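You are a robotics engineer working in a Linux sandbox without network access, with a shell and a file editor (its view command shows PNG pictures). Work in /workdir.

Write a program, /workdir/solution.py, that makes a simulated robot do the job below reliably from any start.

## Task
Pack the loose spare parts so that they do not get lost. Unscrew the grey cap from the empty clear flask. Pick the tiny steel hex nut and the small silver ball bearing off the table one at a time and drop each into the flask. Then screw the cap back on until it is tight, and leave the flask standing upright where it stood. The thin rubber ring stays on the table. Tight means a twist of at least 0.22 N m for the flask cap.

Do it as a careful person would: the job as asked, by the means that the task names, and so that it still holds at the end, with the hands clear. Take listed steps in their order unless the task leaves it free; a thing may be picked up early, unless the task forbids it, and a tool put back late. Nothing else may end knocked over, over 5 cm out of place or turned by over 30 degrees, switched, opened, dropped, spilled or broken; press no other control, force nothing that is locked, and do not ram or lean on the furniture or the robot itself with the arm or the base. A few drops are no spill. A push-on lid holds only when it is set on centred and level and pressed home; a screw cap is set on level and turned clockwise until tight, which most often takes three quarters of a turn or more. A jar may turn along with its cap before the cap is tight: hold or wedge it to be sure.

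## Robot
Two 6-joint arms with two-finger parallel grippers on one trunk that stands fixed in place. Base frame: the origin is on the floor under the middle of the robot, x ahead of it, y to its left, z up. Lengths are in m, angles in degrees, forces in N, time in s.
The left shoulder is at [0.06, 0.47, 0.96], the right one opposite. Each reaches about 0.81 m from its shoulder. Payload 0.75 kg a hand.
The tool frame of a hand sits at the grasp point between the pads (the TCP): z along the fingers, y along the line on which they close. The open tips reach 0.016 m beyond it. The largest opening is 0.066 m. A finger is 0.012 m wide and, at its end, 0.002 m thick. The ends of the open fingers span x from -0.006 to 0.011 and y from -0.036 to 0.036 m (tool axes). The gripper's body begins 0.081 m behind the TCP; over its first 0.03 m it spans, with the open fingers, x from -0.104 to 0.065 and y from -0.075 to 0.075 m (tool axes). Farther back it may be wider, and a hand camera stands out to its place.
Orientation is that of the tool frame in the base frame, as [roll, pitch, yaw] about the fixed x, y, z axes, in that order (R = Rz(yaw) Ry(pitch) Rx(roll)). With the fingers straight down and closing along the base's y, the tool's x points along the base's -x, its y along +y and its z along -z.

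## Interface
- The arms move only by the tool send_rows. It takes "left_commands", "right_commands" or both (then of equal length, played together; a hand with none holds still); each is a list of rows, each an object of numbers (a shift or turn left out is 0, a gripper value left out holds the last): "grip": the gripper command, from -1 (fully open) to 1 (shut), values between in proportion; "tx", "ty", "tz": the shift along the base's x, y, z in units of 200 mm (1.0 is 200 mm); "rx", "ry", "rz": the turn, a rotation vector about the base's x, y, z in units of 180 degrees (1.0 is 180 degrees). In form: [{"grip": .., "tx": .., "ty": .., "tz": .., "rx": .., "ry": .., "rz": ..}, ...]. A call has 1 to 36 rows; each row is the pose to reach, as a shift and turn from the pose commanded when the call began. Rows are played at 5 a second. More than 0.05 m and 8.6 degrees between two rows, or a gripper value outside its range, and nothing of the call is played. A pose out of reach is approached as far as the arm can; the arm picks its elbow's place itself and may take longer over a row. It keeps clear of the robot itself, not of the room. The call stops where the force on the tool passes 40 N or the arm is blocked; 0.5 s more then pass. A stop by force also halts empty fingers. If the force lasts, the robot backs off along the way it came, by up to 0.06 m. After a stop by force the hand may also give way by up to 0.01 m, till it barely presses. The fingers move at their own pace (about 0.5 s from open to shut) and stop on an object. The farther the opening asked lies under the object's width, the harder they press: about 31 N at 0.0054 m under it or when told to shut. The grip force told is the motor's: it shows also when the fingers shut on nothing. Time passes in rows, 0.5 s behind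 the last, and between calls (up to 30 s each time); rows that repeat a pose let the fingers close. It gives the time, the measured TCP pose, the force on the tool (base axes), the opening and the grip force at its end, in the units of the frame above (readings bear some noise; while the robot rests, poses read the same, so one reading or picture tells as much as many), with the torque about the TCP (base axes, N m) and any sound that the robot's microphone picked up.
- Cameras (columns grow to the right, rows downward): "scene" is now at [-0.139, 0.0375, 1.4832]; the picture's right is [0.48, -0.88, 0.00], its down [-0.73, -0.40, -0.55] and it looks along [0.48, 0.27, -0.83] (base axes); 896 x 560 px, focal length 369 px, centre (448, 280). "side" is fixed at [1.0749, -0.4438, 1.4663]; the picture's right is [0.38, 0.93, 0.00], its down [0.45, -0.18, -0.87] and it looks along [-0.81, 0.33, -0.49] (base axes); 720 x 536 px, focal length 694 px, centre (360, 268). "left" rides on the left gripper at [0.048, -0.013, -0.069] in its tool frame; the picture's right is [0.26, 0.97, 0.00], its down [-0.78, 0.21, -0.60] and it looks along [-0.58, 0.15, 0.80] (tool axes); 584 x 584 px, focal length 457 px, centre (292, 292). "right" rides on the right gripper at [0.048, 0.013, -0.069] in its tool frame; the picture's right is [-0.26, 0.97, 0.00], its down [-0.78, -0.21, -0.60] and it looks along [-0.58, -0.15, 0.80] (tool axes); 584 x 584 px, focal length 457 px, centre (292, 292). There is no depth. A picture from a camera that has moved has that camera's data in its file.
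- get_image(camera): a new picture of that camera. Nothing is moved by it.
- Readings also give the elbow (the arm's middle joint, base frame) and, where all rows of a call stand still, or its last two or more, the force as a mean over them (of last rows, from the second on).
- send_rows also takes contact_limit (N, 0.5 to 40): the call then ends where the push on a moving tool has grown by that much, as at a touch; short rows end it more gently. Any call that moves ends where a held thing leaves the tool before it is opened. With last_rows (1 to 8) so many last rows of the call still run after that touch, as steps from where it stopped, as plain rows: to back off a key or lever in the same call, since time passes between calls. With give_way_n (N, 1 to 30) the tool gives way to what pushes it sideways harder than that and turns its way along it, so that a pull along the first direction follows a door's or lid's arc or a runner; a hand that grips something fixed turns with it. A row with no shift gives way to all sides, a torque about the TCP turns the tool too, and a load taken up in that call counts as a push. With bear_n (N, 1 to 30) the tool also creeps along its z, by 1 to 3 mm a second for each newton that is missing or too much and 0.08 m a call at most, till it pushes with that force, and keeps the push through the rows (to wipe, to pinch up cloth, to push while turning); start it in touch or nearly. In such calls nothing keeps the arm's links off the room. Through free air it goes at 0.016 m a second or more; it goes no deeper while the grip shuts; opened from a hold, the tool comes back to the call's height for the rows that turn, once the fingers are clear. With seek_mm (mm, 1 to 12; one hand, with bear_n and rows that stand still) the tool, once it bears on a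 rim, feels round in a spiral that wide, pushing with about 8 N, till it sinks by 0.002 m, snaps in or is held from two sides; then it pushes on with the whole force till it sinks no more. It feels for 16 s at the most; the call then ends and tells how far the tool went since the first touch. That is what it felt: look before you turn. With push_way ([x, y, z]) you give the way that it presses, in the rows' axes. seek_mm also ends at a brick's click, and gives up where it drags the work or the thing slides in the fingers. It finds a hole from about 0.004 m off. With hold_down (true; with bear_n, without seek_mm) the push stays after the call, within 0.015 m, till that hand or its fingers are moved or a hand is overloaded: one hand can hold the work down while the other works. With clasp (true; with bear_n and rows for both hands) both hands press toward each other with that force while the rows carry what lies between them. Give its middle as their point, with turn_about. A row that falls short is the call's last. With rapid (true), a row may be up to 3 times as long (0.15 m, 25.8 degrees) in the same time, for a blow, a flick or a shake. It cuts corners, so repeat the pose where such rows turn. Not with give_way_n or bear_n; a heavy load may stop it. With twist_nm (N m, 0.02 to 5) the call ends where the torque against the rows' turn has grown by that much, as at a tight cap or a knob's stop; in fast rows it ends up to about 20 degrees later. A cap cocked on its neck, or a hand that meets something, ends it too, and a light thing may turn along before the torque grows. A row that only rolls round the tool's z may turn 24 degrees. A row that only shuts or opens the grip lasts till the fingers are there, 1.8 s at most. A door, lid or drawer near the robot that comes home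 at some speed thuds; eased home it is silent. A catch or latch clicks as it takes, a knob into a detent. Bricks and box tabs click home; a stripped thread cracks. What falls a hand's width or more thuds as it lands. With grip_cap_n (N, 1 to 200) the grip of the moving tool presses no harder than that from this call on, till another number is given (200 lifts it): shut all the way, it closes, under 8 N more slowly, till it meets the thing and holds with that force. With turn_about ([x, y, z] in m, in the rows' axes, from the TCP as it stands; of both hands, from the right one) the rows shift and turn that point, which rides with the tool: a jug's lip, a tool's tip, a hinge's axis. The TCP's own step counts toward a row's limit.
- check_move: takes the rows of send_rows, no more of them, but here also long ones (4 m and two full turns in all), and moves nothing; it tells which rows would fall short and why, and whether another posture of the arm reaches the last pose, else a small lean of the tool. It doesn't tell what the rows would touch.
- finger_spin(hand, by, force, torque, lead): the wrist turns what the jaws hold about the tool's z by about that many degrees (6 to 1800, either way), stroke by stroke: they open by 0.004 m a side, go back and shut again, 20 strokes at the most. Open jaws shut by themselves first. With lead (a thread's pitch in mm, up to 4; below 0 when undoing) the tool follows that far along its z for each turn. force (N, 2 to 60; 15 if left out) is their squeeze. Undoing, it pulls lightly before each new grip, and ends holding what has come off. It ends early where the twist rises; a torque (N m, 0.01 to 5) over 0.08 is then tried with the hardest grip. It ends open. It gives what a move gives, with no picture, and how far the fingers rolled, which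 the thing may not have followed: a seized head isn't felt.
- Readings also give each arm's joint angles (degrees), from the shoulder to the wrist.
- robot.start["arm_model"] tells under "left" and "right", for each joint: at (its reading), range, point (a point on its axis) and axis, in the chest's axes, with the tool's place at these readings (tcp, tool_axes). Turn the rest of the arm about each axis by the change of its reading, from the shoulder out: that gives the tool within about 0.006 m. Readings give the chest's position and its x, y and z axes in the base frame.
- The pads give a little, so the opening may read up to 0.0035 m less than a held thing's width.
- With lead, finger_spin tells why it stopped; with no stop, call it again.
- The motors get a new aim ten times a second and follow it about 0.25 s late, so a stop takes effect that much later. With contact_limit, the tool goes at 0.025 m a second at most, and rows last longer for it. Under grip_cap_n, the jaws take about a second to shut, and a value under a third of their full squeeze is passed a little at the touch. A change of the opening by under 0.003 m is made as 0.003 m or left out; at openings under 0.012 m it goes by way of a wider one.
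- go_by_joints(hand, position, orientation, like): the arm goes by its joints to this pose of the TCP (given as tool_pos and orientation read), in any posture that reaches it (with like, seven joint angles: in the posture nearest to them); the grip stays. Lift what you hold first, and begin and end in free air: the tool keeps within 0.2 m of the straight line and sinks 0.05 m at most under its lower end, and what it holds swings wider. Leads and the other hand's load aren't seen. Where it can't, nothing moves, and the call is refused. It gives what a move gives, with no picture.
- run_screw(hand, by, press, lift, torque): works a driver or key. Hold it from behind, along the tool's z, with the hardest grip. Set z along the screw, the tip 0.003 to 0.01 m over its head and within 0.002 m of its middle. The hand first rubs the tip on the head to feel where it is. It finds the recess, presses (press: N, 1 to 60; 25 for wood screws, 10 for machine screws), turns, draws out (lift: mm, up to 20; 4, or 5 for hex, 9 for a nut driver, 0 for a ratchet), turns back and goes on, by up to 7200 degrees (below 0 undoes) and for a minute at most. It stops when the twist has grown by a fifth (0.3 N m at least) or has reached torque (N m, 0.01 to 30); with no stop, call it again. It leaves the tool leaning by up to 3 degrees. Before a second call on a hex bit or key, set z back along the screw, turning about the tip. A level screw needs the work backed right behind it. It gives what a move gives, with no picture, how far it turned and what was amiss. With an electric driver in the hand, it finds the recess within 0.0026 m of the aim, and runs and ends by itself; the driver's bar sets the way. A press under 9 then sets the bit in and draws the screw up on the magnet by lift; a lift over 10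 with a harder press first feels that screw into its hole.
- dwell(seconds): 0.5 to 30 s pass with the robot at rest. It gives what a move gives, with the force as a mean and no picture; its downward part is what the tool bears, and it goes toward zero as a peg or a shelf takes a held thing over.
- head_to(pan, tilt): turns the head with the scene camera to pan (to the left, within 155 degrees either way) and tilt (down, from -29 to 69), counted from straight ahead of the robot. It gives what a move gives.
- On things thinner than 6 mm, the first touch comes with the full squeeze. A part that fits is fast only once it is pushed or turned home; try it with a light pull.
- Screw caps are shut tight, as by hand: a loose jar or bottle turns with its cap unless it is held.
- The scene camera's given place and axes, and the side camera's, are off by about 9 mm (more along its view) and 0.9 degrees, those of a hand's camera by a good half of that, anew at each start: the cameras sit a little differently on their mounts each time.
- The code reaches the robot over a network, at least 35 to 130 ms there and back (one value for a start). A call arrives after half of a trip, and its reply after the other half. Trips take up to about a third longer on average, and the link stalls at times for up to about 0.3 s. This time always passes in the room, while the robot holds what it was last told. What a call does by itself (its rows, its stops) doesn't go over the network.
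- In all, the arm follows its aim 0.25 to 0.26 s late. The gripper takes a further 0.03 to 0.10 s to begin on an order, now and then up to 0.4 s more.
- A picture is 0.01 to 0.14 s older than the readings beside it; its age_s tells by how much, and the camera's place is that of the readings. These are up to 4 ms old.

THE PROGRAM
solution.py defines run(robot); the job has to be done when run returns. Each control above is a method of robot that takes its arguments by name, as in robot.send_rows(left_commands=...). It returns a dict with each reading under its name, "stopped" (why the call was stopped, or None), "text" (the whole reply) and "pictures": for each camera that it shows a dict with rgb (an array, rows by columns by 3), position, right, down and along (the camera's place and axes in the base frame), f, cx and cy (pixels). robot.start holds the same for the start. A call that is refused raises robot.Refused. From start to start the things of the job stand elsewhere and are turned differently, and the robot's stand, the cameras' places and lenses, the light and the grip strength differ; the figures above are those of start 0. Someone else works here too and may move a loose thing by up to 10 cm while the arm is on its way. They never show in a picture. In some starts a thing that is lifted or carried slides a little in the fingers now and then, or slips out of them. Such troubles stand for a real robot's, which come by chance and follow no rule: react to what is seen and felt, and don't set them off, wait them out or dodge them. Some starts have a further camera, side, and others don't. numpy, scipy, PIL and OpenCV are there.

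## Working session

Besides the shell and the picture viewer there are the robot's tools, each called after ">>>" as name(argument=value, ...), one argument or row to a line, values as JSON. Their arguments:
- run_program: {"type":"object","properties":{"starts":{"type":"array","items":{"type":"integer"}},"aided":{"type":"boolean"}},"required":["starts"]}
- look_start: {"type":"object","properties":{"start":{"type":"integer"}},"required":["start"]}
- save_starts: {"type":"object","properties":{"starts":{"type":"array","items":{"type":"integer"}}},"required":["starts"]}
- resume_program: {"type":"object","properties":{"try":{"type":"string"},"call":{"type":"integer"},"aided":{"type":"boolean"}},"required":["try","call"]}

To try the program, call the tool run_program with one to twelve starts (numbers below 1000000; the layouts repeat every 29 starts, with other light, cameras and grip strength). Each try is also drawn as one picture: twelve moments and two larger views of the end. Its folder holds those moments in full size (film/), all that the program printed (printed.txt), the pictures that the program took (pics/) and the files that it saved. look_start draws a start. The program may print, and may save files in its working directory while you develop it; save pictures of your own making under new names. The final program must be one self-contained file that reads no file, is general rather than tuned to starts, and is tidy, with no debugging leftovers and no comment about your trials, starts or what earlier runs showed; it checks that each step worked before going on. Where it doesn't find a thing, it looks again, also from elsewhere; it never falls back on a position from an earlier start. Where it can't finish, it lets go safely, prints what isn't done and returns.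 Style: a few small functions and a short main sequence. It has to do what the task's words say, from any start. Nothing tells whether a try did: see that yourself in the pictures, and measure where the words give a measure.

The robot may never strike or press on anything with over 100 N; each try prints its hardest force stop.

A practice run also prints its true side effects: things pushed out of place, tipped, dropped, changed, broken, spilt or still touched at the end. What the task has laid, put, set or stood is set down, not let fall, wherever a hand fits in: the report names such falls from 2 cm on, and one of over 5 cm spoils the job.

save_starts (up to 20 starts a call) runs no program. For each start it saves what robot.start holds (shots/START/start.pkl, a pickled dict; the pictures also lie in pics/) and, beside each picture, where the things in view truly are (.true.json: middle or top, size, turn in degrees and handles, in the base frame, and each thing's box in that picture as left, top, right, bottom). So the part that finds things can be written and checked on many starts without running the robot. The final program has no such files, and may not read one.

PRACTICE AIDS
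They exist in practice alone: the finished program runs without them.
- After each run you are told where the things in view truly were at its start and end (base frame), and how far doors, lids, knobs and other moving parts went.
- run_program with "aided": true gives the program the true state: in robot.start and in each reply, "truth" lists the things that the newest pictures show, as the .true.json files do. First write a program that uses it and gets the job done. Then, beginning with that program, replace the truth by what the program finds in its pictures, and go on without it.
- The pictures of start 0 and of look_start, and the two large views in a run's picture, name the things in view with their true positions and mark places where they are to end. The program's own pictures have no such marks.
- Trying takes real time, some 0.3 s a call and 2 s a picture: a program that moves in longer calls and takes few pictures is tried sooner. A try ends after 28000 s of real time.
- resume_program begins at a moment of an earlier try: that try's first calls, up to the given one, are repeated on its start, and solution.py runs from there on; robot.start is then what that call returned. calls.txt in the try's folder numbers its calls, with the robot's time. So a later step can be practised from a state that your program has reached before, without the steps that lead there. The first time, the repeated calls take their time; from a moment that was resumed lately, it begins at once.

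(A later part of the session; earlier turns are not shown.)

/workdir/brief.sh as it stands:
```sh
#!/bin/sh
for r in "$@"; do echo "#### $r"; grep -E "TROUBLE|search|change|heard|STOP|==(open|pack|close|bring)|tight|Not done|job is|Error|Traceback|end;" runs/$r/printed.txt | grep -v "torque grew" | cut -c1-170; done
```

>>> run_program(
  starts=[2,5,7,10,19,21],
  aided=true,
)

```text
start 2: the program ran to its end; ended at 367 s after 182 calls; force stops 0; side effects: none; picture: runs/019_start2/film.png
truly, at the start (base frame, m): water flask middle [0.486, 0.02, 0.887], turned -140.0 degrees; small ball bearing middle [0.422, 0.181, 0.804], turned -90.0 degrees; steel nut middle [0.616, -0.118, 0.802], turned 68.0 degrees; flask cap middle [0.486, 0.02, 0.959], turned -140.0 degrees
truly, at the end (base frame, m): water flask middle [0.487, 0.018, 0.887], turned -137.0 degrees; small ball bearing middle [0.49, 0.019, 0.818], turned 165.0 degrees; steel nut middle [0.484, 0.006, 0.806], turned 38.0 degrees
44] w 0.0659 F [ 1.5 -2.2  5.4] tw 0.05 q7 160
155   line [-0.6  2.1  0.2] l [0.3306 0.098  1.0046] w 0.0659 F [-1.   2.1 -9.9] tw -0.04 q7 160
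157   pin l cap [0.3312 0.0978 0.9399] 0.77 off [ 1.2  8.8 -4.1] tilt 0
158   line [ 0.3 -1.3  1.4] l [0.3315 0.0965 1.0043] w 0.0659 F [ 2.4 -5.5  7. ] tw -0.02 q7 160
159   pin l cap [0.3312 0.0976 0.9403] 0.69 off [ 1.2  8.6 -3.7] tilt 0
159   settle [ 0.3 -1.   1. ]
160   line [ 0.4 -0.7  0.8] l [0.3316 0.0969 0.966 ] w 0.0659 F [ 1.9 -4.1  5.9] tw 0.01 q7 160
160   settle [ 0.4 -0.7  0.8]
161   grip 0.047 l [0.3311 0.0981 0.9618] w 0.0472 F [ 1.1 -2.3  4. ] tw 0.01 q7 160
162   grip 0.041 l [0.3308 0.098  0.9617] w 0.0429 F [-1.1  1.2  2.1] tw 0.01 q7 160
163   grip 0.000 l [0.3308 0.098  0.9618] w 0.0425 F [-1.4  1.3  1.5] tw 0.01 q7 160
164   line [ 0.3 -0.3  2.8] l [0.3311 0.0976 0.9615] w 0.0425 F [  9.4 -10.3  16.1] tw 0.01 q7 160
165   roll False l [0.3324 0.0976 0.9609] w 0.0425 F [ 4.1 -6.4 12. ] tw -0.07 q7 109
166   roll False l [0.3326 0.0966 0.9606] w 0.0425 F [-0.7 -1.3  3.9] tw -0.06 q7 57
167   roll False l [0.3316 0.0952 0.9599] w 0.0425 F [-0.5 -2.5  4. ] tw -0.05 q7 5
168   roll False l [0.3296 0.0946 0.9592] w 0.0425 F [-1.7 -1.8  3.6] tw -0.13 q7 -46
169   roll False l [0.3291 0.0955 0.9586] w 0.0425 F [-1.2 -2.5  6.3] tw -0.31 q7 -96
170   roll False l [0.3292 0.0956 0.9585] w 0.0425 F [-0.2 -4.8  8. ] tw -0.40 q7 -99
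171   roll False l [0.3292 0.0957 0.9586] w 0.0425 F [ 3.1 -8.2  8.6] tw -0.42 q7 -102
172   roll False l [0.3292 0.0958 0.9584] w 0.0425 F [ 0.6 -4.5  7.4] tw -0.48 q7 -105
172   tight l [0.3292 0.0958 0.9584] w 0.0425 F [ 0.6 -4.5  7.4] tw -0.48 q7 -105
172 ==withdraw left
173   grip 0.066 l [0.331  0.0971 0.9581] w 0.0659 F [-2.5  2.   1.7] tw -0.02 q7 -106
174   line [-0.5  2.7 -1.4] l [0.3303 0.1    0.9967] w 0.0659 F [-2.2  2.3 -8.8] tw -0.03 q7 -107
175 ==bring_home
175 ==carry right 
176   line [-0.8 -1.1 -5.3] r [0.3311 0.0956 0.8963] w 0.0437 F [  6.6  15.  -12.8] tw 0.06 q7 -1
177   line [ 1.5 -3.7 -5. ] r [0.4913 0.0254 0.8996] w 0.0437 F [-9.6 -9.9  5.2] tw -0.04 q7 -0
178   line [ 0.9 -1.3 -0.5] r [0.4907 0.0278 0.8851] w 0.0437 F [ -9.3 -12.1   6. ] tw -0.06 q7 -1
179   grip 0.066 r [0.4902 0.0282 0.885 ] w 0.0659 F [0.3 1.7 0.8] tw 0.08 q7 -1
180   line [ 0.7 -0.2  3.3] r [ 0.4523 -0.0168  0.898 ] w 0.0659 F [11.4 11.8 -9.2] tw -0.02 q7 -1
181   pin r flask [0.4888 0.0246 0.7981] 0.52 off [ 1.8  6.6 -1.9] tilt 0
The job is done.
182 end; sim time 366.9 cpu 21

start 5: the program ran to its end; ended at 364 s after 190 calls; force stops 0; side effects: none; picture: runs/019_start5/film.png
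truly, at the start (base frame, m): water flask middle [0.604, -0.107, 0.887], turned -172.0 degrees; small ball bearing middle [0.512, 0.113, 0.804], turned -37.0 degrees; steel nut middle [0.659, -0.201, 0.802], turned 126.0 degrees; flask cap middle [0.604, -0.107, 0.959], turned -172.0 degrees
truly, at the end (base frame, m): water flask middle [0.603, -0.109, 0.887], turned -173.0 degrees; small ball bearing middle [0.606, -0.11, 0.811], turned 32.0 degrees; steel nut middle [0.613, -0.101, 0.806], turned 159.0 degrees
 tw -0.04 q7 163
163   pin l cap [0.3926 0.1434 0.943 ] 0.67 off [ 0.6  5.4 -1. ] tilt 0
165   settle [-0.1 -0.4  1.1]
166   line [-0.4 -0.7  0.8] l [0.3922 0.1427 0.9688] w 0.0659 F [ 2.4 -2.5  7.6] tw -0.06 q7 163
166   settle [-0.4 -0.7  0.8]
167   grip 0.047 l [0.3922 0.1426 0.9652] w 0.0472 F [ 3.4 -2.1  5.1] tw 0.00 q7 164
168   grip 0.041 l [0.3929 0.1434 0.9652] w 0.0429 F [ 7.  -4.3  7.1] tw 0.04 q7 164
169   grip 0.000 l [0.3929 0.1434 0.9652] w 0.0425 F [ 6.2 -4.8  7.2] tw 0.05 q7 164
170   line [ 0.1 -0.1  2.8] l [0.393  0.1432 0.9649] w 0.0425 F [11.  -7.9 17.5] tw 0.02 q7 164
171   roll False l [0.3927 0.1431 0.9647] w 0.0425 F [-5.   6.5  4.7] tw -0.14 q7 112
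172   roll False l [0.3927 0.1431 0.9647] w 0.0425 F [ 4.9 -3.6 11.3] tw -0.13 q7 110
173   roll False l [0.3928 0.1431 0.9647] w 0.0425 F [1.1 0.2 9.2] tw -0.06 q7 107
174   roll False l [0.3931 0.1433 0.9637] w 0.0425 F [10.  -9.  16.2] tw -0.09 q7 55
175   roll False l [0.3931 0.143  0.9632] w 0.0425 F [ 5.2 -3.6 12.1] tw -0.08 q7 4
176   roll False l [0.3929 0.1427 0.9628] w 0.0425 F [ 4.6 -4.4 11.6] tw -0.06 q7 -48
177   STOP stopped in row 15 (left hand): the torque grew by the amount asked; the commanded pose is now the measured one
177   roll True l [0.3926 0.1429 0.9624] w 0.0425 F [ 4.3 -2.9  3.3] tw 0.25 q7 -98
178   roll False l [0.3926 0.143  0.9624] w 0.0425 F [-0.9 -0.3 -0.3] tw -0.38 q7 -99
179   roll False l [0.3926 0.1431 0.9624] w 0.0425 F [-5.  3. -3.] tw -0.45 q7 -101
180   roll False l [0.3927 0.1431 0.9624] w 0.0425 F [ 5.7 -6.   3.7] tw -0.49 q7 -104
180   tight l [0.3927 0.1431 0.9624] w 0.0425 F [ 5.7 -6.   3.7] tw -0.49 q7 -104
180 ==withdraw left
181   grip 0.066 l [0.3927 0.1432 0.9624] w 0.0659 F [-0.6  0.  -0.2] tw -0.04 q7 -106
182   line [-0.  -0.2 -4.1] l [0.3925 0.1433 0.9983] w 0.0659 F [-0.1 -0.4 -8.8] tw -0.02 q7 -106
183 ==bring_home
183 ==carry right 
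184   line [-0.2 -1.5 -1.6] r [0.3954 0.1412 0.8989] w 0.0441 F [ 10.9  15.7 -12.6] tw -0.06 q7 1
185   line [-0.  -2.3 -2.2] r [ 0.6084 -0.1066  0.9003] w 0.0441 F [-14.6  -8.1   3.8] tw -0.04 q7 2
186   line [ 0.6 -1.2  1. ] r [ 0.609  -0.1056  0.8845] w 0.0441 F [-12.7  -8.4   5.9] tw -0.07 q7 2
187   grip 0.066 r [ 0.6098 -0.1051  0.8858] w 0.0659 F [-8.6 -6.8  5.4] tw -0.06 q7 2
188   line [1.1 0.1 6.4] r [ 0.5616 -0.1377  0.9016] w 0.0659 F [12.7  8.8 -9.5] tw -0.03 q7 2
189   pin r flask [ 0.6075 -0.1071  0.7998] 0.51 off [ 4.5  1.9 -0.2] tilt 0
The job is done.
190 end; sim time 364.2 cpu 24

start 7: the program ran to its end; ended at 351 s after 181 calls; force stops 0; side effects: none; picture: runs/019_start7/film.png
truly, at the start (base frame, m): water flask middle [0.488, -0.111, 0.887], turned -176.0 degrees; small ball bearing middle [0.343, 0.007, 0.804], turned 14.0 degrees; steel nut middle [0.55, -0.207, 0.802], turned -137.0 degrees; flask cap middle [0.488, -0.111, 0.959], turned -176.0 degrees
truly, at the end (base frame, m): water flask middle [0.486, -0.109, 0.887], turned 180.0 degrees; small ball bearing middle [0.482, -0.108, 0.811], turned -45.0 degrees; steel nut middle [0.472, -0.106, 0.806], turned -169.0 degrees
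[ 0.3939 -0.145   0.9662] w 0.0660 F [2.8 4.1 7.5] tw -0.00 q7 -159
156   settle [ 0.3 -0.5  1. ]
157   grip 0.047 r [ 0.3942 -0.1453  0.9644] w 0.0471 F [4.6 4.2 6.2] tw -0.06 q7 -159
158   grip 0.041 r [ 0.394  -0.1451  0.9642] w 0.0429 F [ 0.2 -0.3  6.7] tw 0.01 q7 -159
159   grip 0.000 r [ 0.3941 -0.145   0.9643] w 0.0421 F [-3.7 -2.6  2.7] tw 0.02 q7 -159
160   line [-0.  -0.   2.9] r [ 0.3941 -0.145   0.9642] w 0.0421 F [-0.6 -1.3  9. ] tw 0.02 q7 -159
161   roll False r [ 0.394  -0.1446  0.9637] w 0.0421 F [ 0.7  0.  10.5] tw -0.07 q7 -108
162   roll False r [ 0.3936 -0.1448  0.9632] w 0.0421 F [-3.9 -3.7  7.8] tw -0.08 q7 -56
163   roll False r [ 0.394  -0.1447  0.9624] w 0.0421 F [-0.2 -2.2  7.2] tw -0.06 q7 -5
164   roll False r [ 0.3943 -0.1446  0.9619] w 0.0421 F [-11.7 -12.6   0. ] tw -0.13 q7 47
165   roll False r [ 0.3944 -0.1445  0.9619] w 0.0421 F [ 5.4  4.6 11. ] tw -0.12 q7 49
166   roll False r [ 0.3944 -0.1445  0.9619] w 0.0421 F [-12.2 -11.9   0.4] tw -0.09 q7 52
167   roll False r [ 0.3945 -0.1445  0.9618] w 0.0421 F [ 5.3  3.6 10.4] tw -0.08 q7 55
168   STOP stopped in row 14 (right hand): the torque grew by the amount asked; the commanded pose is now the measured one
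168   roll True r [ 0.3946 -0.1446  0.9613] w 0.0421 F [1.6 1.7 1.4] tw 0.25 q7 101
169   roll False r [ 0.3945 -0.1445  0.9613] w 0.0421 F [6.2 6.3 6.5] tw -0.41 q7 102
170   roll False r [ 0.3937 -0.1436  0.9612] w 0.0421 F [5.6 5.3 5.1] tw -0.31 q7 105
171   roll False r [ 0.3935 -0.1435  0.9612] w 0.0421 F [-4.9 -4.4 -3.6] tw -0.39 q7 107
171   tight r [ 0.3935 -0.1435  0.9612] w 0.0421 F [-4.9 -4.4 -3.6] tw -0.39 q7 107
171 ==withdraw right
172   grip 0.066 r [ 0.3939 -0.1439  0.9611] w 0.0660 F [1.4 3.4 0.8] tw -0.02 q7 109
173   line [ 0.3 -0.8 -2.1] r [ 0.3943 -0.1447  0.999 ] w 0.0660 F [-2.8 -2.5 -9.6] tw 0.01 q7 109
174 ==bring_home
174 ==carry left 
175   line [ 0.8 -0.3  2. ] l [ 0.3992 -0.1476  0.9057] w 0.0429 F [  9.8 -16.1 -12. ] tw 0.05 q7 -1
176   line [-0.9  0.3  1.3] l [ 0.498  -0.1103  0.9058] w 0.0429 F [-16.7  18.8   3.1] tw -0.04 q7 -1
177   line [ 0.  -0.7  1.5] l [ 0.4989 -0.1113  0.887 ] w 0.0429 F [-15.3  15.5   5.8] tw -0.07 q7 -1
178   grip 0.066 l [ 0.5002 -0.1111  0.8889] w 0.0658 F [-9.9 13.4  6.1] tw 0.07 q7 -0
179   line [ 2.1 -0.7  7.5] l [ 0.4664 -0.0645  0.9054] w 0.0658 F [ 13.  -15.2  -9.5] tw -0.01 q7 -1
180   pin l flask [ 0.4957 -0.1066  0.7989] 0.50 off [ 9.7  2.4 -1.1] tilt 0
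The job is done.
181 end; sim time 350.9 cpu 21

start 10: the program ran to its end; ended at 439 s after 229 calls; force stops 0; side effects: none; picture: runs/019_start10/film.png
truly, at the start (base frame, m): water flask middle [0.31, -0.063, 0.887], turned -122.0 degrees; small ball bearing middle [0.349, 0.003, 0.804], turned 69.0 degrees; steel nut middle [0.401, -0.087, 0.802], turned 178.0 degrees; flask cap middle [0.31, -0.063, 0.959], turned -122.0 degrees
truly, at the end (base frame, m): water flask middle [0.308, -0.06, 0.887], turned -123.0 degrees; small ball bearing middle [0.303, -0.062, 0.808], turned 91.0 degrees; flask cap middle [0.308, -0.06, 0.96], turned -64.0 degrees
p 0.066 r [ 0.3404 -0.153   0.9712] w 0.0659 F [-1.  -0.2 -0.3] tw 0.03 q7 -158
203   line [-0.3 -0.7 -4.5] r [ 0.3399 -0.154   1.0066] w 0.0659 F [ 1.8  1.5 -8.4] tw 0.01 q7 -158
205   pin r cap [ 0.3409 -0.1519  0.9451] 0.75 off [-0.1  2.1  1.1] tilt 0
206   line [0.4 0.  0.4] r [ 0.3413 -0.1519  1.0085] w 0.0659 F [0.6 1.3 5.9] tw -0.02 q7 -158
207   pin r cap [ 0.3408 -0.1521  0.9456] 0.76 off [-0.2  1.9  1.6] tilt 0
207   settle [ 0.5  0.2 -0.1]
208   line [0.4 0.  0.3] r [ 0.3413 -0.1521  0.9709] w 0.0659 F [2.4 1.7 6.2] tw 0.01 q7 -158
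208   settle [0.4 0.  0.3]
209   grip 0.047 r [ 0.3412 -0.1521  0.9689] w 0.0472 F [-5.6 -6.2 -0.3] tw 0.01 q7 -158
210   grip 0.041 r [ 0.3412 -0.1521  0.9688] w 0.0428 F [-2.9 -2.9  3.7] tw -0.01 q7 -158
211   grip 0.000 r [ 0.3412 -0.1521  0.9688] w 0.0425 F [-3.  -2.3  3.6] tw -0.02 q7 -158
212   line [0.3 0.1 3. ] r [ 0.3415 -0.152   0.9688] w 0.0425 F [ 4.5  4.6 14.7] tw 0.02 q7 -158
213   roll False r [ 0.3416 -0.1519  0.9685] w 0.0425 F [ 2.4  1.4 12.9] tw -0.05 q7 -107
214   roll False r [ 0.3416 -0.1522  0.9677] w 0.0425 F [ 2.8  0.7 13.7] tw -0.02 q7 -55
215   roll False r [ 0.3416 -0.1521  0.9671] w 0.0425 F [ 7.6  7.3 17.5] tw -0.05 q7 -4
216   roll False r [ 0.3415 -0.1519  0.9663] w 0.0425 F [ 6.2  7.  14.7] tw -0.09 q7 48
217   roll False r [ 0.3412 -0.1517  0.9659] w 0.0425 F [ 5.4  3.8 13. ] tw -0.36 q7 98
218   roll False r [ 0.3411 -0.1517  0.9659] w 0.0425 F [ 5.2  4.5 11.3] tw -0.36 q7 101
219   roll False r [ 0.3411 -0.1517  0.9659] w 0.0425 F [2.6 1.5 9.5] tw -0.46 q7 104
219   tight r [ 0.3411 -0.1517  0.9659] w 0.0425 F [2.6 1.5 9.5] tw -0.46 q7 104
219 ==withdraw right
220   grip 0.066 r [ 0.3409 -0.1513  0.9653] w 0.0659 F [1.7 1.5 5. ] tw -0.08 q7 105
221   line [-2.3 -1.5 -4.5] r [ 0.3384 -0.1531  1.0007] w 0.0659 F [ 1.1  1.7 -8.1] tw -0.02 q7 105
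222 ==bring_home
222 ==carry left 
223   line [-1.2  1.9 -8. ] l [ 0.3393 -0.1528  0.8968] w 0.0439 F [  6.4 -17.1 -13.5] tw -0.01 q7 -2
224   line [-3.6 -0.4 -1.5] l [ 0.3038 -0.0642  0.9076] w 0.0439 F [  5.9 -13.6 -11.7] tw -0.06 q7 -1
225   line [ 0.2  1.7 -0.6] l [ 0.3075 -0.0622  0.8895] w 0.0439 F [-4.2 10.2  6.7] tw 0.05 q7 -1
226   grip 0.066 l [ 0.3079 -0.0629  0.8905] w 0.0659 F [-4.3  7.6  4.6] tw -0.03 q7 -2
227   line [-1.2  0.2  1.8] l [ 0.2816 -0.0089  0.9015] w 0.0659 F [  2.6  -9.7 -12.5] tw -0.10 q7 -1
228   pin l flask [ 0.3057 -0.0608  0.8039] 0.43 off [-2.3 -0.8  3.9] tilt 0
The job is done.
229 end; sim time 439.0 cpu 32

start 19: the program ran to its end; ended at 495 s after 294 calls; force stops 0; side effects: none; picture: runs/019_start19/film.png
truly, at the start (base frame, m): water flask middle [0.45, 0.058, 0.887], turned -100.0 degrees; small ball bearing middle [0.365, 0.184, 0.804], turned 26.0 degrees; steel nut middle [0.615, -0.08, 0.802], turned 154.0 degrees; flask cap middle [0.45, 0.058, 0.959], turned -100.0 degrees
truly, at the end (base frame, m): water flask middle [0.445, 0.061, 0.887], turned -99.0 degrees; small ball bearing middle [0.445, 0.064, 0.818], turned -133.0 degrees; steel nut middle [0.436, 0.05, 0.806], turned 15.0 degrees
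.4 -11.9 -10.6] tw -0.07 q7 1
230   line [-1.4  0.9  9.7] l [0.4519 0.0508 0.8971] w 0.0438 F [-7.7  5.6  6.2] tw -0.08 q7 1
231   grip 0.066 l [0.4533 0.0518 0.8972] w 0.0658 F [-5.3  6.5  1.5] tw 0.06 q7 1
233   pin l flask [0.4566 0.046  0.7994] 0.38 off [  9.6 -14.   -0.6] tilt 0
234   line [ 1.   0.6 -2.2] l [0.4207 0.086  0.896 ] w 0.0658 F [-6.9  9.5  5.1] tw -0.03 q7 1
235   pin l flask [0.4485 0.0532 0.7976] 0.51 off [ 1.5 -6.8 -2.4] tilt 0
236   settle [1.2 0.1 0.6]
237   line [-0.9 -0.1  1. ] l [0.4479 0.0529 0.8887] w 0.0658 F [-9.5  9.   4.9] tw -0.00 q7 2
238   grip 0.051 l [0.448  0.0527 0.8876] w 0.0508 F [-6.7  5.4  3.7] tw -0.04 q7 1
239   STOP stopped in row 5 (left hand): the held thing left the tool; the commanded pose is now the measured one
239 !! TROUBLE the left arm was stopped in row 5 (left hand): the held thing left the tool; the commanded pose is now the measured one
the left arm was stopped in row 5 (left hand): the held thing left the tool; the commanded pose is now the measured one; looking again
239 ==recover
239 ==withdraw right
240   grip 0.066 r [ 0.2719 -0.4812  1.1361] w 0.0657 F [-2.6 -1.1 -2.9] tw 0.01 q7 1
241 ==withdraw left
242   grip 0.066 l [0.4487 0.0526 0.8877] w 0.0658 F [-1.5  0.9  0.6] tw 0.03 q7 2
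243   line [-0.1  0.6 -2.7] l [0.4084 0.0967 0.8945] w 0.0658 F [ 8.8 -8.3 -9.7] tw 0.02 q7 1
280 search cap [0.448  0.0552 0.941 ] 0.74 off [ 1.  -4.8 -1. ] tilt 0
280 search ring [ 0.628 -0.264  0.8  ] 0.46 off [-2. -7.  0.] tilt 0
280 ==bring_home
280 station right [0.39 0.13 0.8 ]
282   pin r flask [0.4504 0.0537 0.8004] 0.47 off [ 3.4 -6.3  0.4] tilt 0
283   line [ 0.9 -3.7 -1.2] r [0.4191 0.0068 0.8979] w 0.0657 F [ -9.  -11.4   5.3] tw 0.06 q7 3
284   pin r flask [0.4488 0.0527 0.8012] 0.52 off [ 1.8 -7.3  1.2] tilt 0
286   settle [0.1 0.4 0.2]
287   line [-3.3  1.2 -0.5] r [0.4457 0.0542 0.8907] w 0.0657 F [-11.  -14.6   4.7] tw -0.02 q7 2
288   grip 0.051 r [0.4465 0.0547 0.8915] w 0.0507 F [ -9.8 -11.    5.4] tw 0.05 q7 2
289   grip 0.045 r [0.4465 0.0549 0.891 ] w 0.0454 F [ -8.7 -10.5   4.9] tw 0.02 q7 2
290   grip 0.000 r [0.4466 0.0551 0.891 ] w 0.0447 F [ -8.5 -12.    5. ] tw 0.06 q7 2
290 ==carry right 
291   grip 0.066 r [0.4468 0.0554 0.8912] w 0.0657 F [ -9.3 -10.5   5. ] tw 0.05 q7 2
292   line [0.4 0.3 2.2] r [0.412  0.008  0.9026] w 0.0657 F [ 8.5 13.1 -9.2] tw 0.02 q7 3
293   pin r flask [0.4478 0.0546 0.8016] 0.54 off [ 2.8 -6.4  1.6] tilt 0
The job is done.
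294 end; sim time 494.7 cpu 27

start 21: the program ran to its end; ended at 541 s after 283 calls; force stops 6, the hardest at 40 N; side effects: none; picture: runs/019_start21/film.png
truly, at the start (base frame, m): water flask middle [0.468, 0.218, 0.887], turned 92.0 degrees; small ball bearing middle [0.393, 0.247, 0.804], turned 93.0 degrees; steel nut middle [0.569, -0.063, 0.802], turned -114.0 degrees; flask cap middle [0.468, 0.218, 0.959], turned 92.0 degrees
truly, at the end (base frame, m): water flask middle [0.469, 0.219, 0.887], turned 91.0 degrees; small ball bearing middle [0.475, 0.218, 0.808], turned -100.0 degrees; steel nut middle [0.476, -0.259, 0.802], turned -152.0 degrees; flask cap middle [0.469, 0.219, 0.96], turned 148.0 degrees
 r [ 0.379  -0.1302  1.0032] w 0.0656 F [3.5 3.3 7.2] tw -0.05 q7 -158
254   pin r cap [ 0.3792 -0.1311  0.9434] 0.73 off [-6.8 -2.1 -0.6] tilt 0
256   settle [-0.3 -0.5  0.5]
257   line [0.9 0.8 0.1] r [ 0.3802 -0.1303  0.9685] w 0.0656 F [1.9 2.8 7.6] tw -0.01 q7 -158
260   settle [ 0.7 -0.4  0.1]
261   grip 0.047 r [ 0.3803 -0.1311  0.9686] w 0.0467 F [-4.8 -5.8 -0.3] tw -0.01 q7 -158
262   grip 0.041 r [ 0.3807 -0.1305  0.9685] w 0.0424 F [-11.7 -13.2  -0.1] tw 0.01 q7 -158
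263   grip 0.000 r [ 0.3807 -0.1305  0.9685] w 0.0416 F [-11.5 -12.4   0.3] tw 0.02 q7 -158
264   line [0.4 0.4 2.7] r [ 0.3811 -0.1301  0.9683] w 0.0416 F [-5.1 -6.4  4.7] tw 0.02 q7 -158
265   roll False r [ 0.3812 -0.1313  0.9677] w 0.0416 F [-3.1 -5.   5.9] tw -0.13 q7 -107
266   roll False r [ 0.3812 -0.1314  0.9677] w 0.0416 F [ 0.7 -0.6 10.3] tw -0.08 q7 -104
267   roll False r [ 0.3808 -0.1318  0.967 ] w 0.0416 F [ 2.2 -1.  10.7] tw -0.05 q7 -52
268   roll False r [ 0.3802 -0.131   0.9667] w 0.0416 F [ 7.3  6.4 15. ] tw -0.05 q7 -1
269   roll False r [ 0.3798 -0.1304  0.9661] w 0.0416 F [ 9.6  9.7 17.3] tw -0.08 q7 51
270   STOP stopped in row 15 (right hand): the torque grew by the amount asked; the commanded pose is now the measured one
270   roll True r [ 0.3795 -0.1304  0.9657] w 0.0416 F [2.7 2.7 3.6] tw 0.00 q7 101
271   roll False r [ 0.3796 -0.1304  0.9658] w 0.0416 F [4.  2.7 3.3] tw -0.36 q7 103
272   roll False r [ 0.3795 -0.1305  0.9657] w 0.0416 F [3.4 2.7 3.5] tw -0.44 q7 106
273   roll False r [ 0.3795 -0.1305  0.9657] w 0.0416 F [3.3 2.5 3.6] tw -0.44 q7 108
273   tight r [ 0.3795 -0.1305  0.9657] w 0.0416 F [3.3 2.5 3.6] tw -0.44 q7 108
273 ==withdraw right
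274   grip 0.066 r [ 0.3795 -0.1305  0.9656] w 0.0656 F [2.4 3.4 3. ] tw -0.03 q7 110
275   line [-1.4 -1.  -4.4] r [ 0.3777 -0.1315  1.0011] w 0.0656 F [ 0.2 -0.6 -8.7] tw -0.02 q7 110
276 ==bring_home
276 ==carry left 
277   line [-0.3 -0.4  2.2] l [ 0.3821 -0.1342  0.9056] w 0.0440 F [  8.2 -16.3 -11.7] tw -0.05 q7 2
278   line [ 0.5 -0.6  5.6] l [0.4681 0.2126 0.9133] w 0.0440 F [  9.9  -7.5 -11.8] tw 0.01 q7 1
279   line [0.8 1.6 6.3] l [0.4684 0.2148 0.895 ] w 0.0440 F [-5.2  5.8  7.6] tw 0.03 q7 1
280   grip 0.066 l [0.4682 0.2143 0.8953] w 0.0659 F [-0.5 -1.4  3.2] tw -0.00 q7 1
281   line [0.2 0.1 2.7] l [0.418  0.2457 0.9064] w 0.0659 F [  7.7  -3.6 -11.6] tw 0.01 q7 2
282   pin l flask [0.4658 0.2155 0.8013] 0.48 off [-3.2 -3.5  1.3] tilt 0
Not done: pack the nut
283 end; sim time 541.3 cpu 39
```

```bash
cd /workdir; ./brief.sh $(cd runs; ls -d 019*) | grep -v -E "search ring|force on the tool changed"
```

```text
#### 019_start10
40 search cap [ 0.31   -0.0624  0.941 ] 0.75 off [ 0.   0.6 -0. ] tilt 0
40 search bearing [0.3484 0.0048 0.8   ] 0.65 off [-0.6  1.8  0. ] tilt 0
40 search nut [ 0.4    -0.0864  0.8   ] 0.26 off [-1.   0.6  0. ] tilt 0
40 ==open_flask
75 ==pack nut
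86   STOP stopped in row 6 (left hand): the held thing left the tool; the commanded pose is now the measured one
86    heard: thud
86 !! TROUBLE the left arm was stopped in row 6 (left hand): the held thing left the tool; the commanded pose is now the measured one
127 search cap [ 0.31   -0.1404  0.941 ] 0.42 off [-89.  166.6 141. ] tilt 0
127 search flask [ 0.3412 -0.15    0.8   ] 0.30 off [-1.8  4.   0. ] tilt 0
127 search cap [ 0.4012 -0.306   0.8   ] 0.80 off [2.2 1.  0. ] tilt 0
127 search bearing [0.3484 0.0048 0.8   ] 0.68 off [-0.6  1.8  0. ] tilt 0
127 search nut [ 0.4312 -0.1152  0.8   ] 0.22 off [-0.8  0.8  0. ] tilt 0
127 ==pack nut
148    heard: thud
150   change 0.545
151 ==pack bearing
170   change 0.641
171 ==close_flask
219   tight r [ 0.3411 -0.1517  0.9659] w 0.0425 F [2.6 1.5 9.5] tw -0.46 q7 104
222 ==bring_home
The job is done.
229 end; sim time 439.0 cpu 32
#### 019_start19
40 search cap [0.4504 0.0528 0.941 ] 0.73 off [ 0.4 -5.2 -0. ] tilt 0
40 search bearing [0.3676 0.18   0.8   ] 0.69 off [ 2.6 -4.   0. ] tilt 0
40 search nut [ 0.6124 -0.0852  0.8   ] 0.25 off [-2.6 -5.2  0. ] tilt 0
40 ==open_flask
76 ==pack nut
95    heard: thud
97   change 0.395
98 ==pack bearing
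118    heard: thud
120   change 0.805
121 ==close_flask
224   tight r [ 0.3837 -0.1309  0.9615] w 0.0416 F [3.7 2.5 3.3] tw -0.48 q7 108
227 ==bring_home
239   STOP stopped in row 5 (left hand): the held thing left the tool; the commanded pose is now the measured one
239 !! TROUBLE the left arm was stopped in row 5 (left hand): the held thing left the tool; the commanded pose is now the measured one
280 search cap [0.448  0.0552 0.941 ] 0.74 off [ 1.  -4.8 -1. ] tilt 0
280 ==bring_home
The job is done.
294 end; sim time 494.7 cpu 27
#### 019_start2
40 search cap [0.484  0.0276 0.941 ] 0.71 off [-2.   7.6 -0. ] tilt 0
40 search bearing [0.418  0.1884 0.8   ] 0.55 off [-4.   7.4  0. ] tilt 0
40 search nut [ 0.6148 -0.1068  0.8   ] 0.21 off [-1.2 11.2  0. ] tilt 0
40 ==open_flask
76 ==pack nut
94    heard: thud
96   change 0.403
97 ==pack bearing
118    heard: thud
120   change 0.851
121 ==close_flask
172   tight l [0.3292 0.0958 0.9584] w 0.0425 F [ 0.6 -4.5  7.4] tw -0.48 q7 -105
175 ==bring_home
The job is done.
182 end; sim time 366.9 cpu 21
#### 019_start21
40 search cap [0.4648 0.2148 0.941 ] 0.78 off [-3.2 -3.2 -0. ] tilt 0
40 search bearing [0.3904 0.2448 0.8   ] 0.71 off [-2.6 -2.2  0. ] tilt 0
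40 search nut [ 0.562  -0.0672  0.8   ] 0.33 off [-7.  -4.2  0. ] tilt 0
40 ==open_flask
76 ==pack nut
90   STOP stopped in row 4 (right hand): the force on the tool passed its limit at 40 N (the readings are from after the stop); the commanded pose is now the measured one
90 !! TROUBLE the right arm was stopped in row 4 (right hand): the force on the tool passed its limit at 40 N (the readings are from after the stop); the commanded pose i
93   STOP stopped in row 3 (right hand): the force on the tool passed its limit at 40 N (the readings are from after the stop); the commanded pose is now the measured one
93 !! TROUBLE the right arm was stopped in row 3 (right hand): the force on the tool passed its limit at 40 N (the readings are from after the stop); the commanded pose i
96   STOP stopped in row 3 (right hand): the force on the tool passed its limit at 40 N (the readings are from after the stop); the commanded pose is now the measured one
96 !! TROUBLE the right arm was stopped in row 3 (right hand): the force on the tool passed its limit at 40 N (the readings are from after the stop); the commanded pose i
99   STOP stopped in row 3 (right hand): the force on the tool passed its limit at 40 N (the readings are from after the stop); the commanded pose is now the measured one
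99 !! TROUBLE the right arm was stopped in row 3 (right hand): the force on the tool passed its limit at 40 N (the readings are from after the stop); the commanded pose i
102   STOP stopped in row 4 (right hand): the force on the tool passed its limit at 40 N (the readings are from after the stop); the commanded pose is now the measured on
102 !! TROUBLE the right arm was stopped in row 4 (right hand): the force on the tool passed its limit at 40 N (the readings are from after the stop); the commanded pose 
145 search cap [ 0.3412 -0.1308  0.941 ] 0.26 off [-101.8  146.2  141. ] tilt 0
145 search flask [ 0.3772 -0.1272  0.8   ] 0.59 off [-7.8 -2.2  0. ] tilt 0
145 search cap [ 0.4348 -0.2796  0.8   ] 0.78 off [-8.2 -2.6  0. ] tilt 0
145 search bearing [0.3904 0.2448 0.8   ] 0.72 off [-2.6 -2.2  0. ] tilt 0
145 search nut [ 0.4684 -0.2616  0.8   ] 0.05 off [-7.6 -2.6  0. ] tilt 0
145 ==pack bearing
152   STOP stopped in row 1 (left hand): the force on the tool passed its limit at 40 N (the readings are from after the stop); the commanded pose is now the measured one
152 !! TROUBLE the left arm was stopped in row 1 (left hand): the force on the tool passed its limit at 40 N (the readings are from after the stop); the commanded pose is
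193 search cap [ 0.3304 -0.1572  0.941 ] 0.21 off [-112.6  119.8  141. ] tilt 0
193 search flask [ 0.3772 -0.1272  0.8   ] 0.63 off [-7.8 -2.2  0. ] tilt 0
193 search cap [ 0.4348 -0.2796  0.8   ] 0.78 off [-8.2 -2.6  0. ] tilt 0
193 search bearing [0.3916 0.246  0.8   ] 0.71 off [-2.4 -2.   0. ] tilt 0
193 search nut [ 0.4696 -0.2616  0.8   ] 0.10 off [-6.4 -2.6  0. ] tilt 0
193 ==pack bearing
212    heard: thud
214   change 0.871
215 ==close_flask
273   tight r [ 0.3795 -0.1305  0.9657] w 0.0416 F [3.3 2.5 3.6] tw -0.44 q7 108
276 ==bring_home
Not done: pack the nut
283 end; sim time 541.3 cpu 39
#### 019_start5
40 search cap [ 0.6088 -0.1044  0.941 ] 0.81 off [ 4.8  2.6 -0. ] tilt 0
40 search bearing [0.514  0.1164 0.8   ] 0.71 off [2.  3.4 0. ] tilt 0
40 search nut [ 0.6604 -0.1968  0.8   ] 0.27 off [1.4 4.2 0. ] tilt 0
40 ==open_flask
75 ==pack nut
95    heard: thud
97   change 0.607
98 ==pack bearing
115    heard: thud
117   change 0.580
118 ==close_flask
180   tight l [0.3927 0.1431 0.9624] w 0.0425 F [ 5.7 -6.   3.7] tw -0.49 q7 -104
183 ==bring_home
The job is done.
190 end; sim time 364.2 cpu 24
#### 019_start7
40 search cap [ 0.4912 -0.1044  0.941 ] 0.64 off [ 3.2  6.6 -0. ] tilt 0
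40 search bearing [0.3472 0.0096 0.8   ] 0.63 off [4.2 2.6 0. ] tilt 0
40 search nut [ 0.5536 -0.204   0.8   ] 0.20 off [3.6 3.  0. ] tilt 0
40 ==open_flask
75 ==pack nut
94    heard: thud
96   change 0.362
97 ==pack bearing
116    heard: thud
118   change 0.684
119 ==close_flask
171   tight r [ 0.3935 -0.1435  0.9612] w 0.0421 F [-4.9 -4.4 -3.6] tw -0.39 q7 107
174 ==bring_home
The job is done.
181 end; sim time 350.9 cpu 21
```

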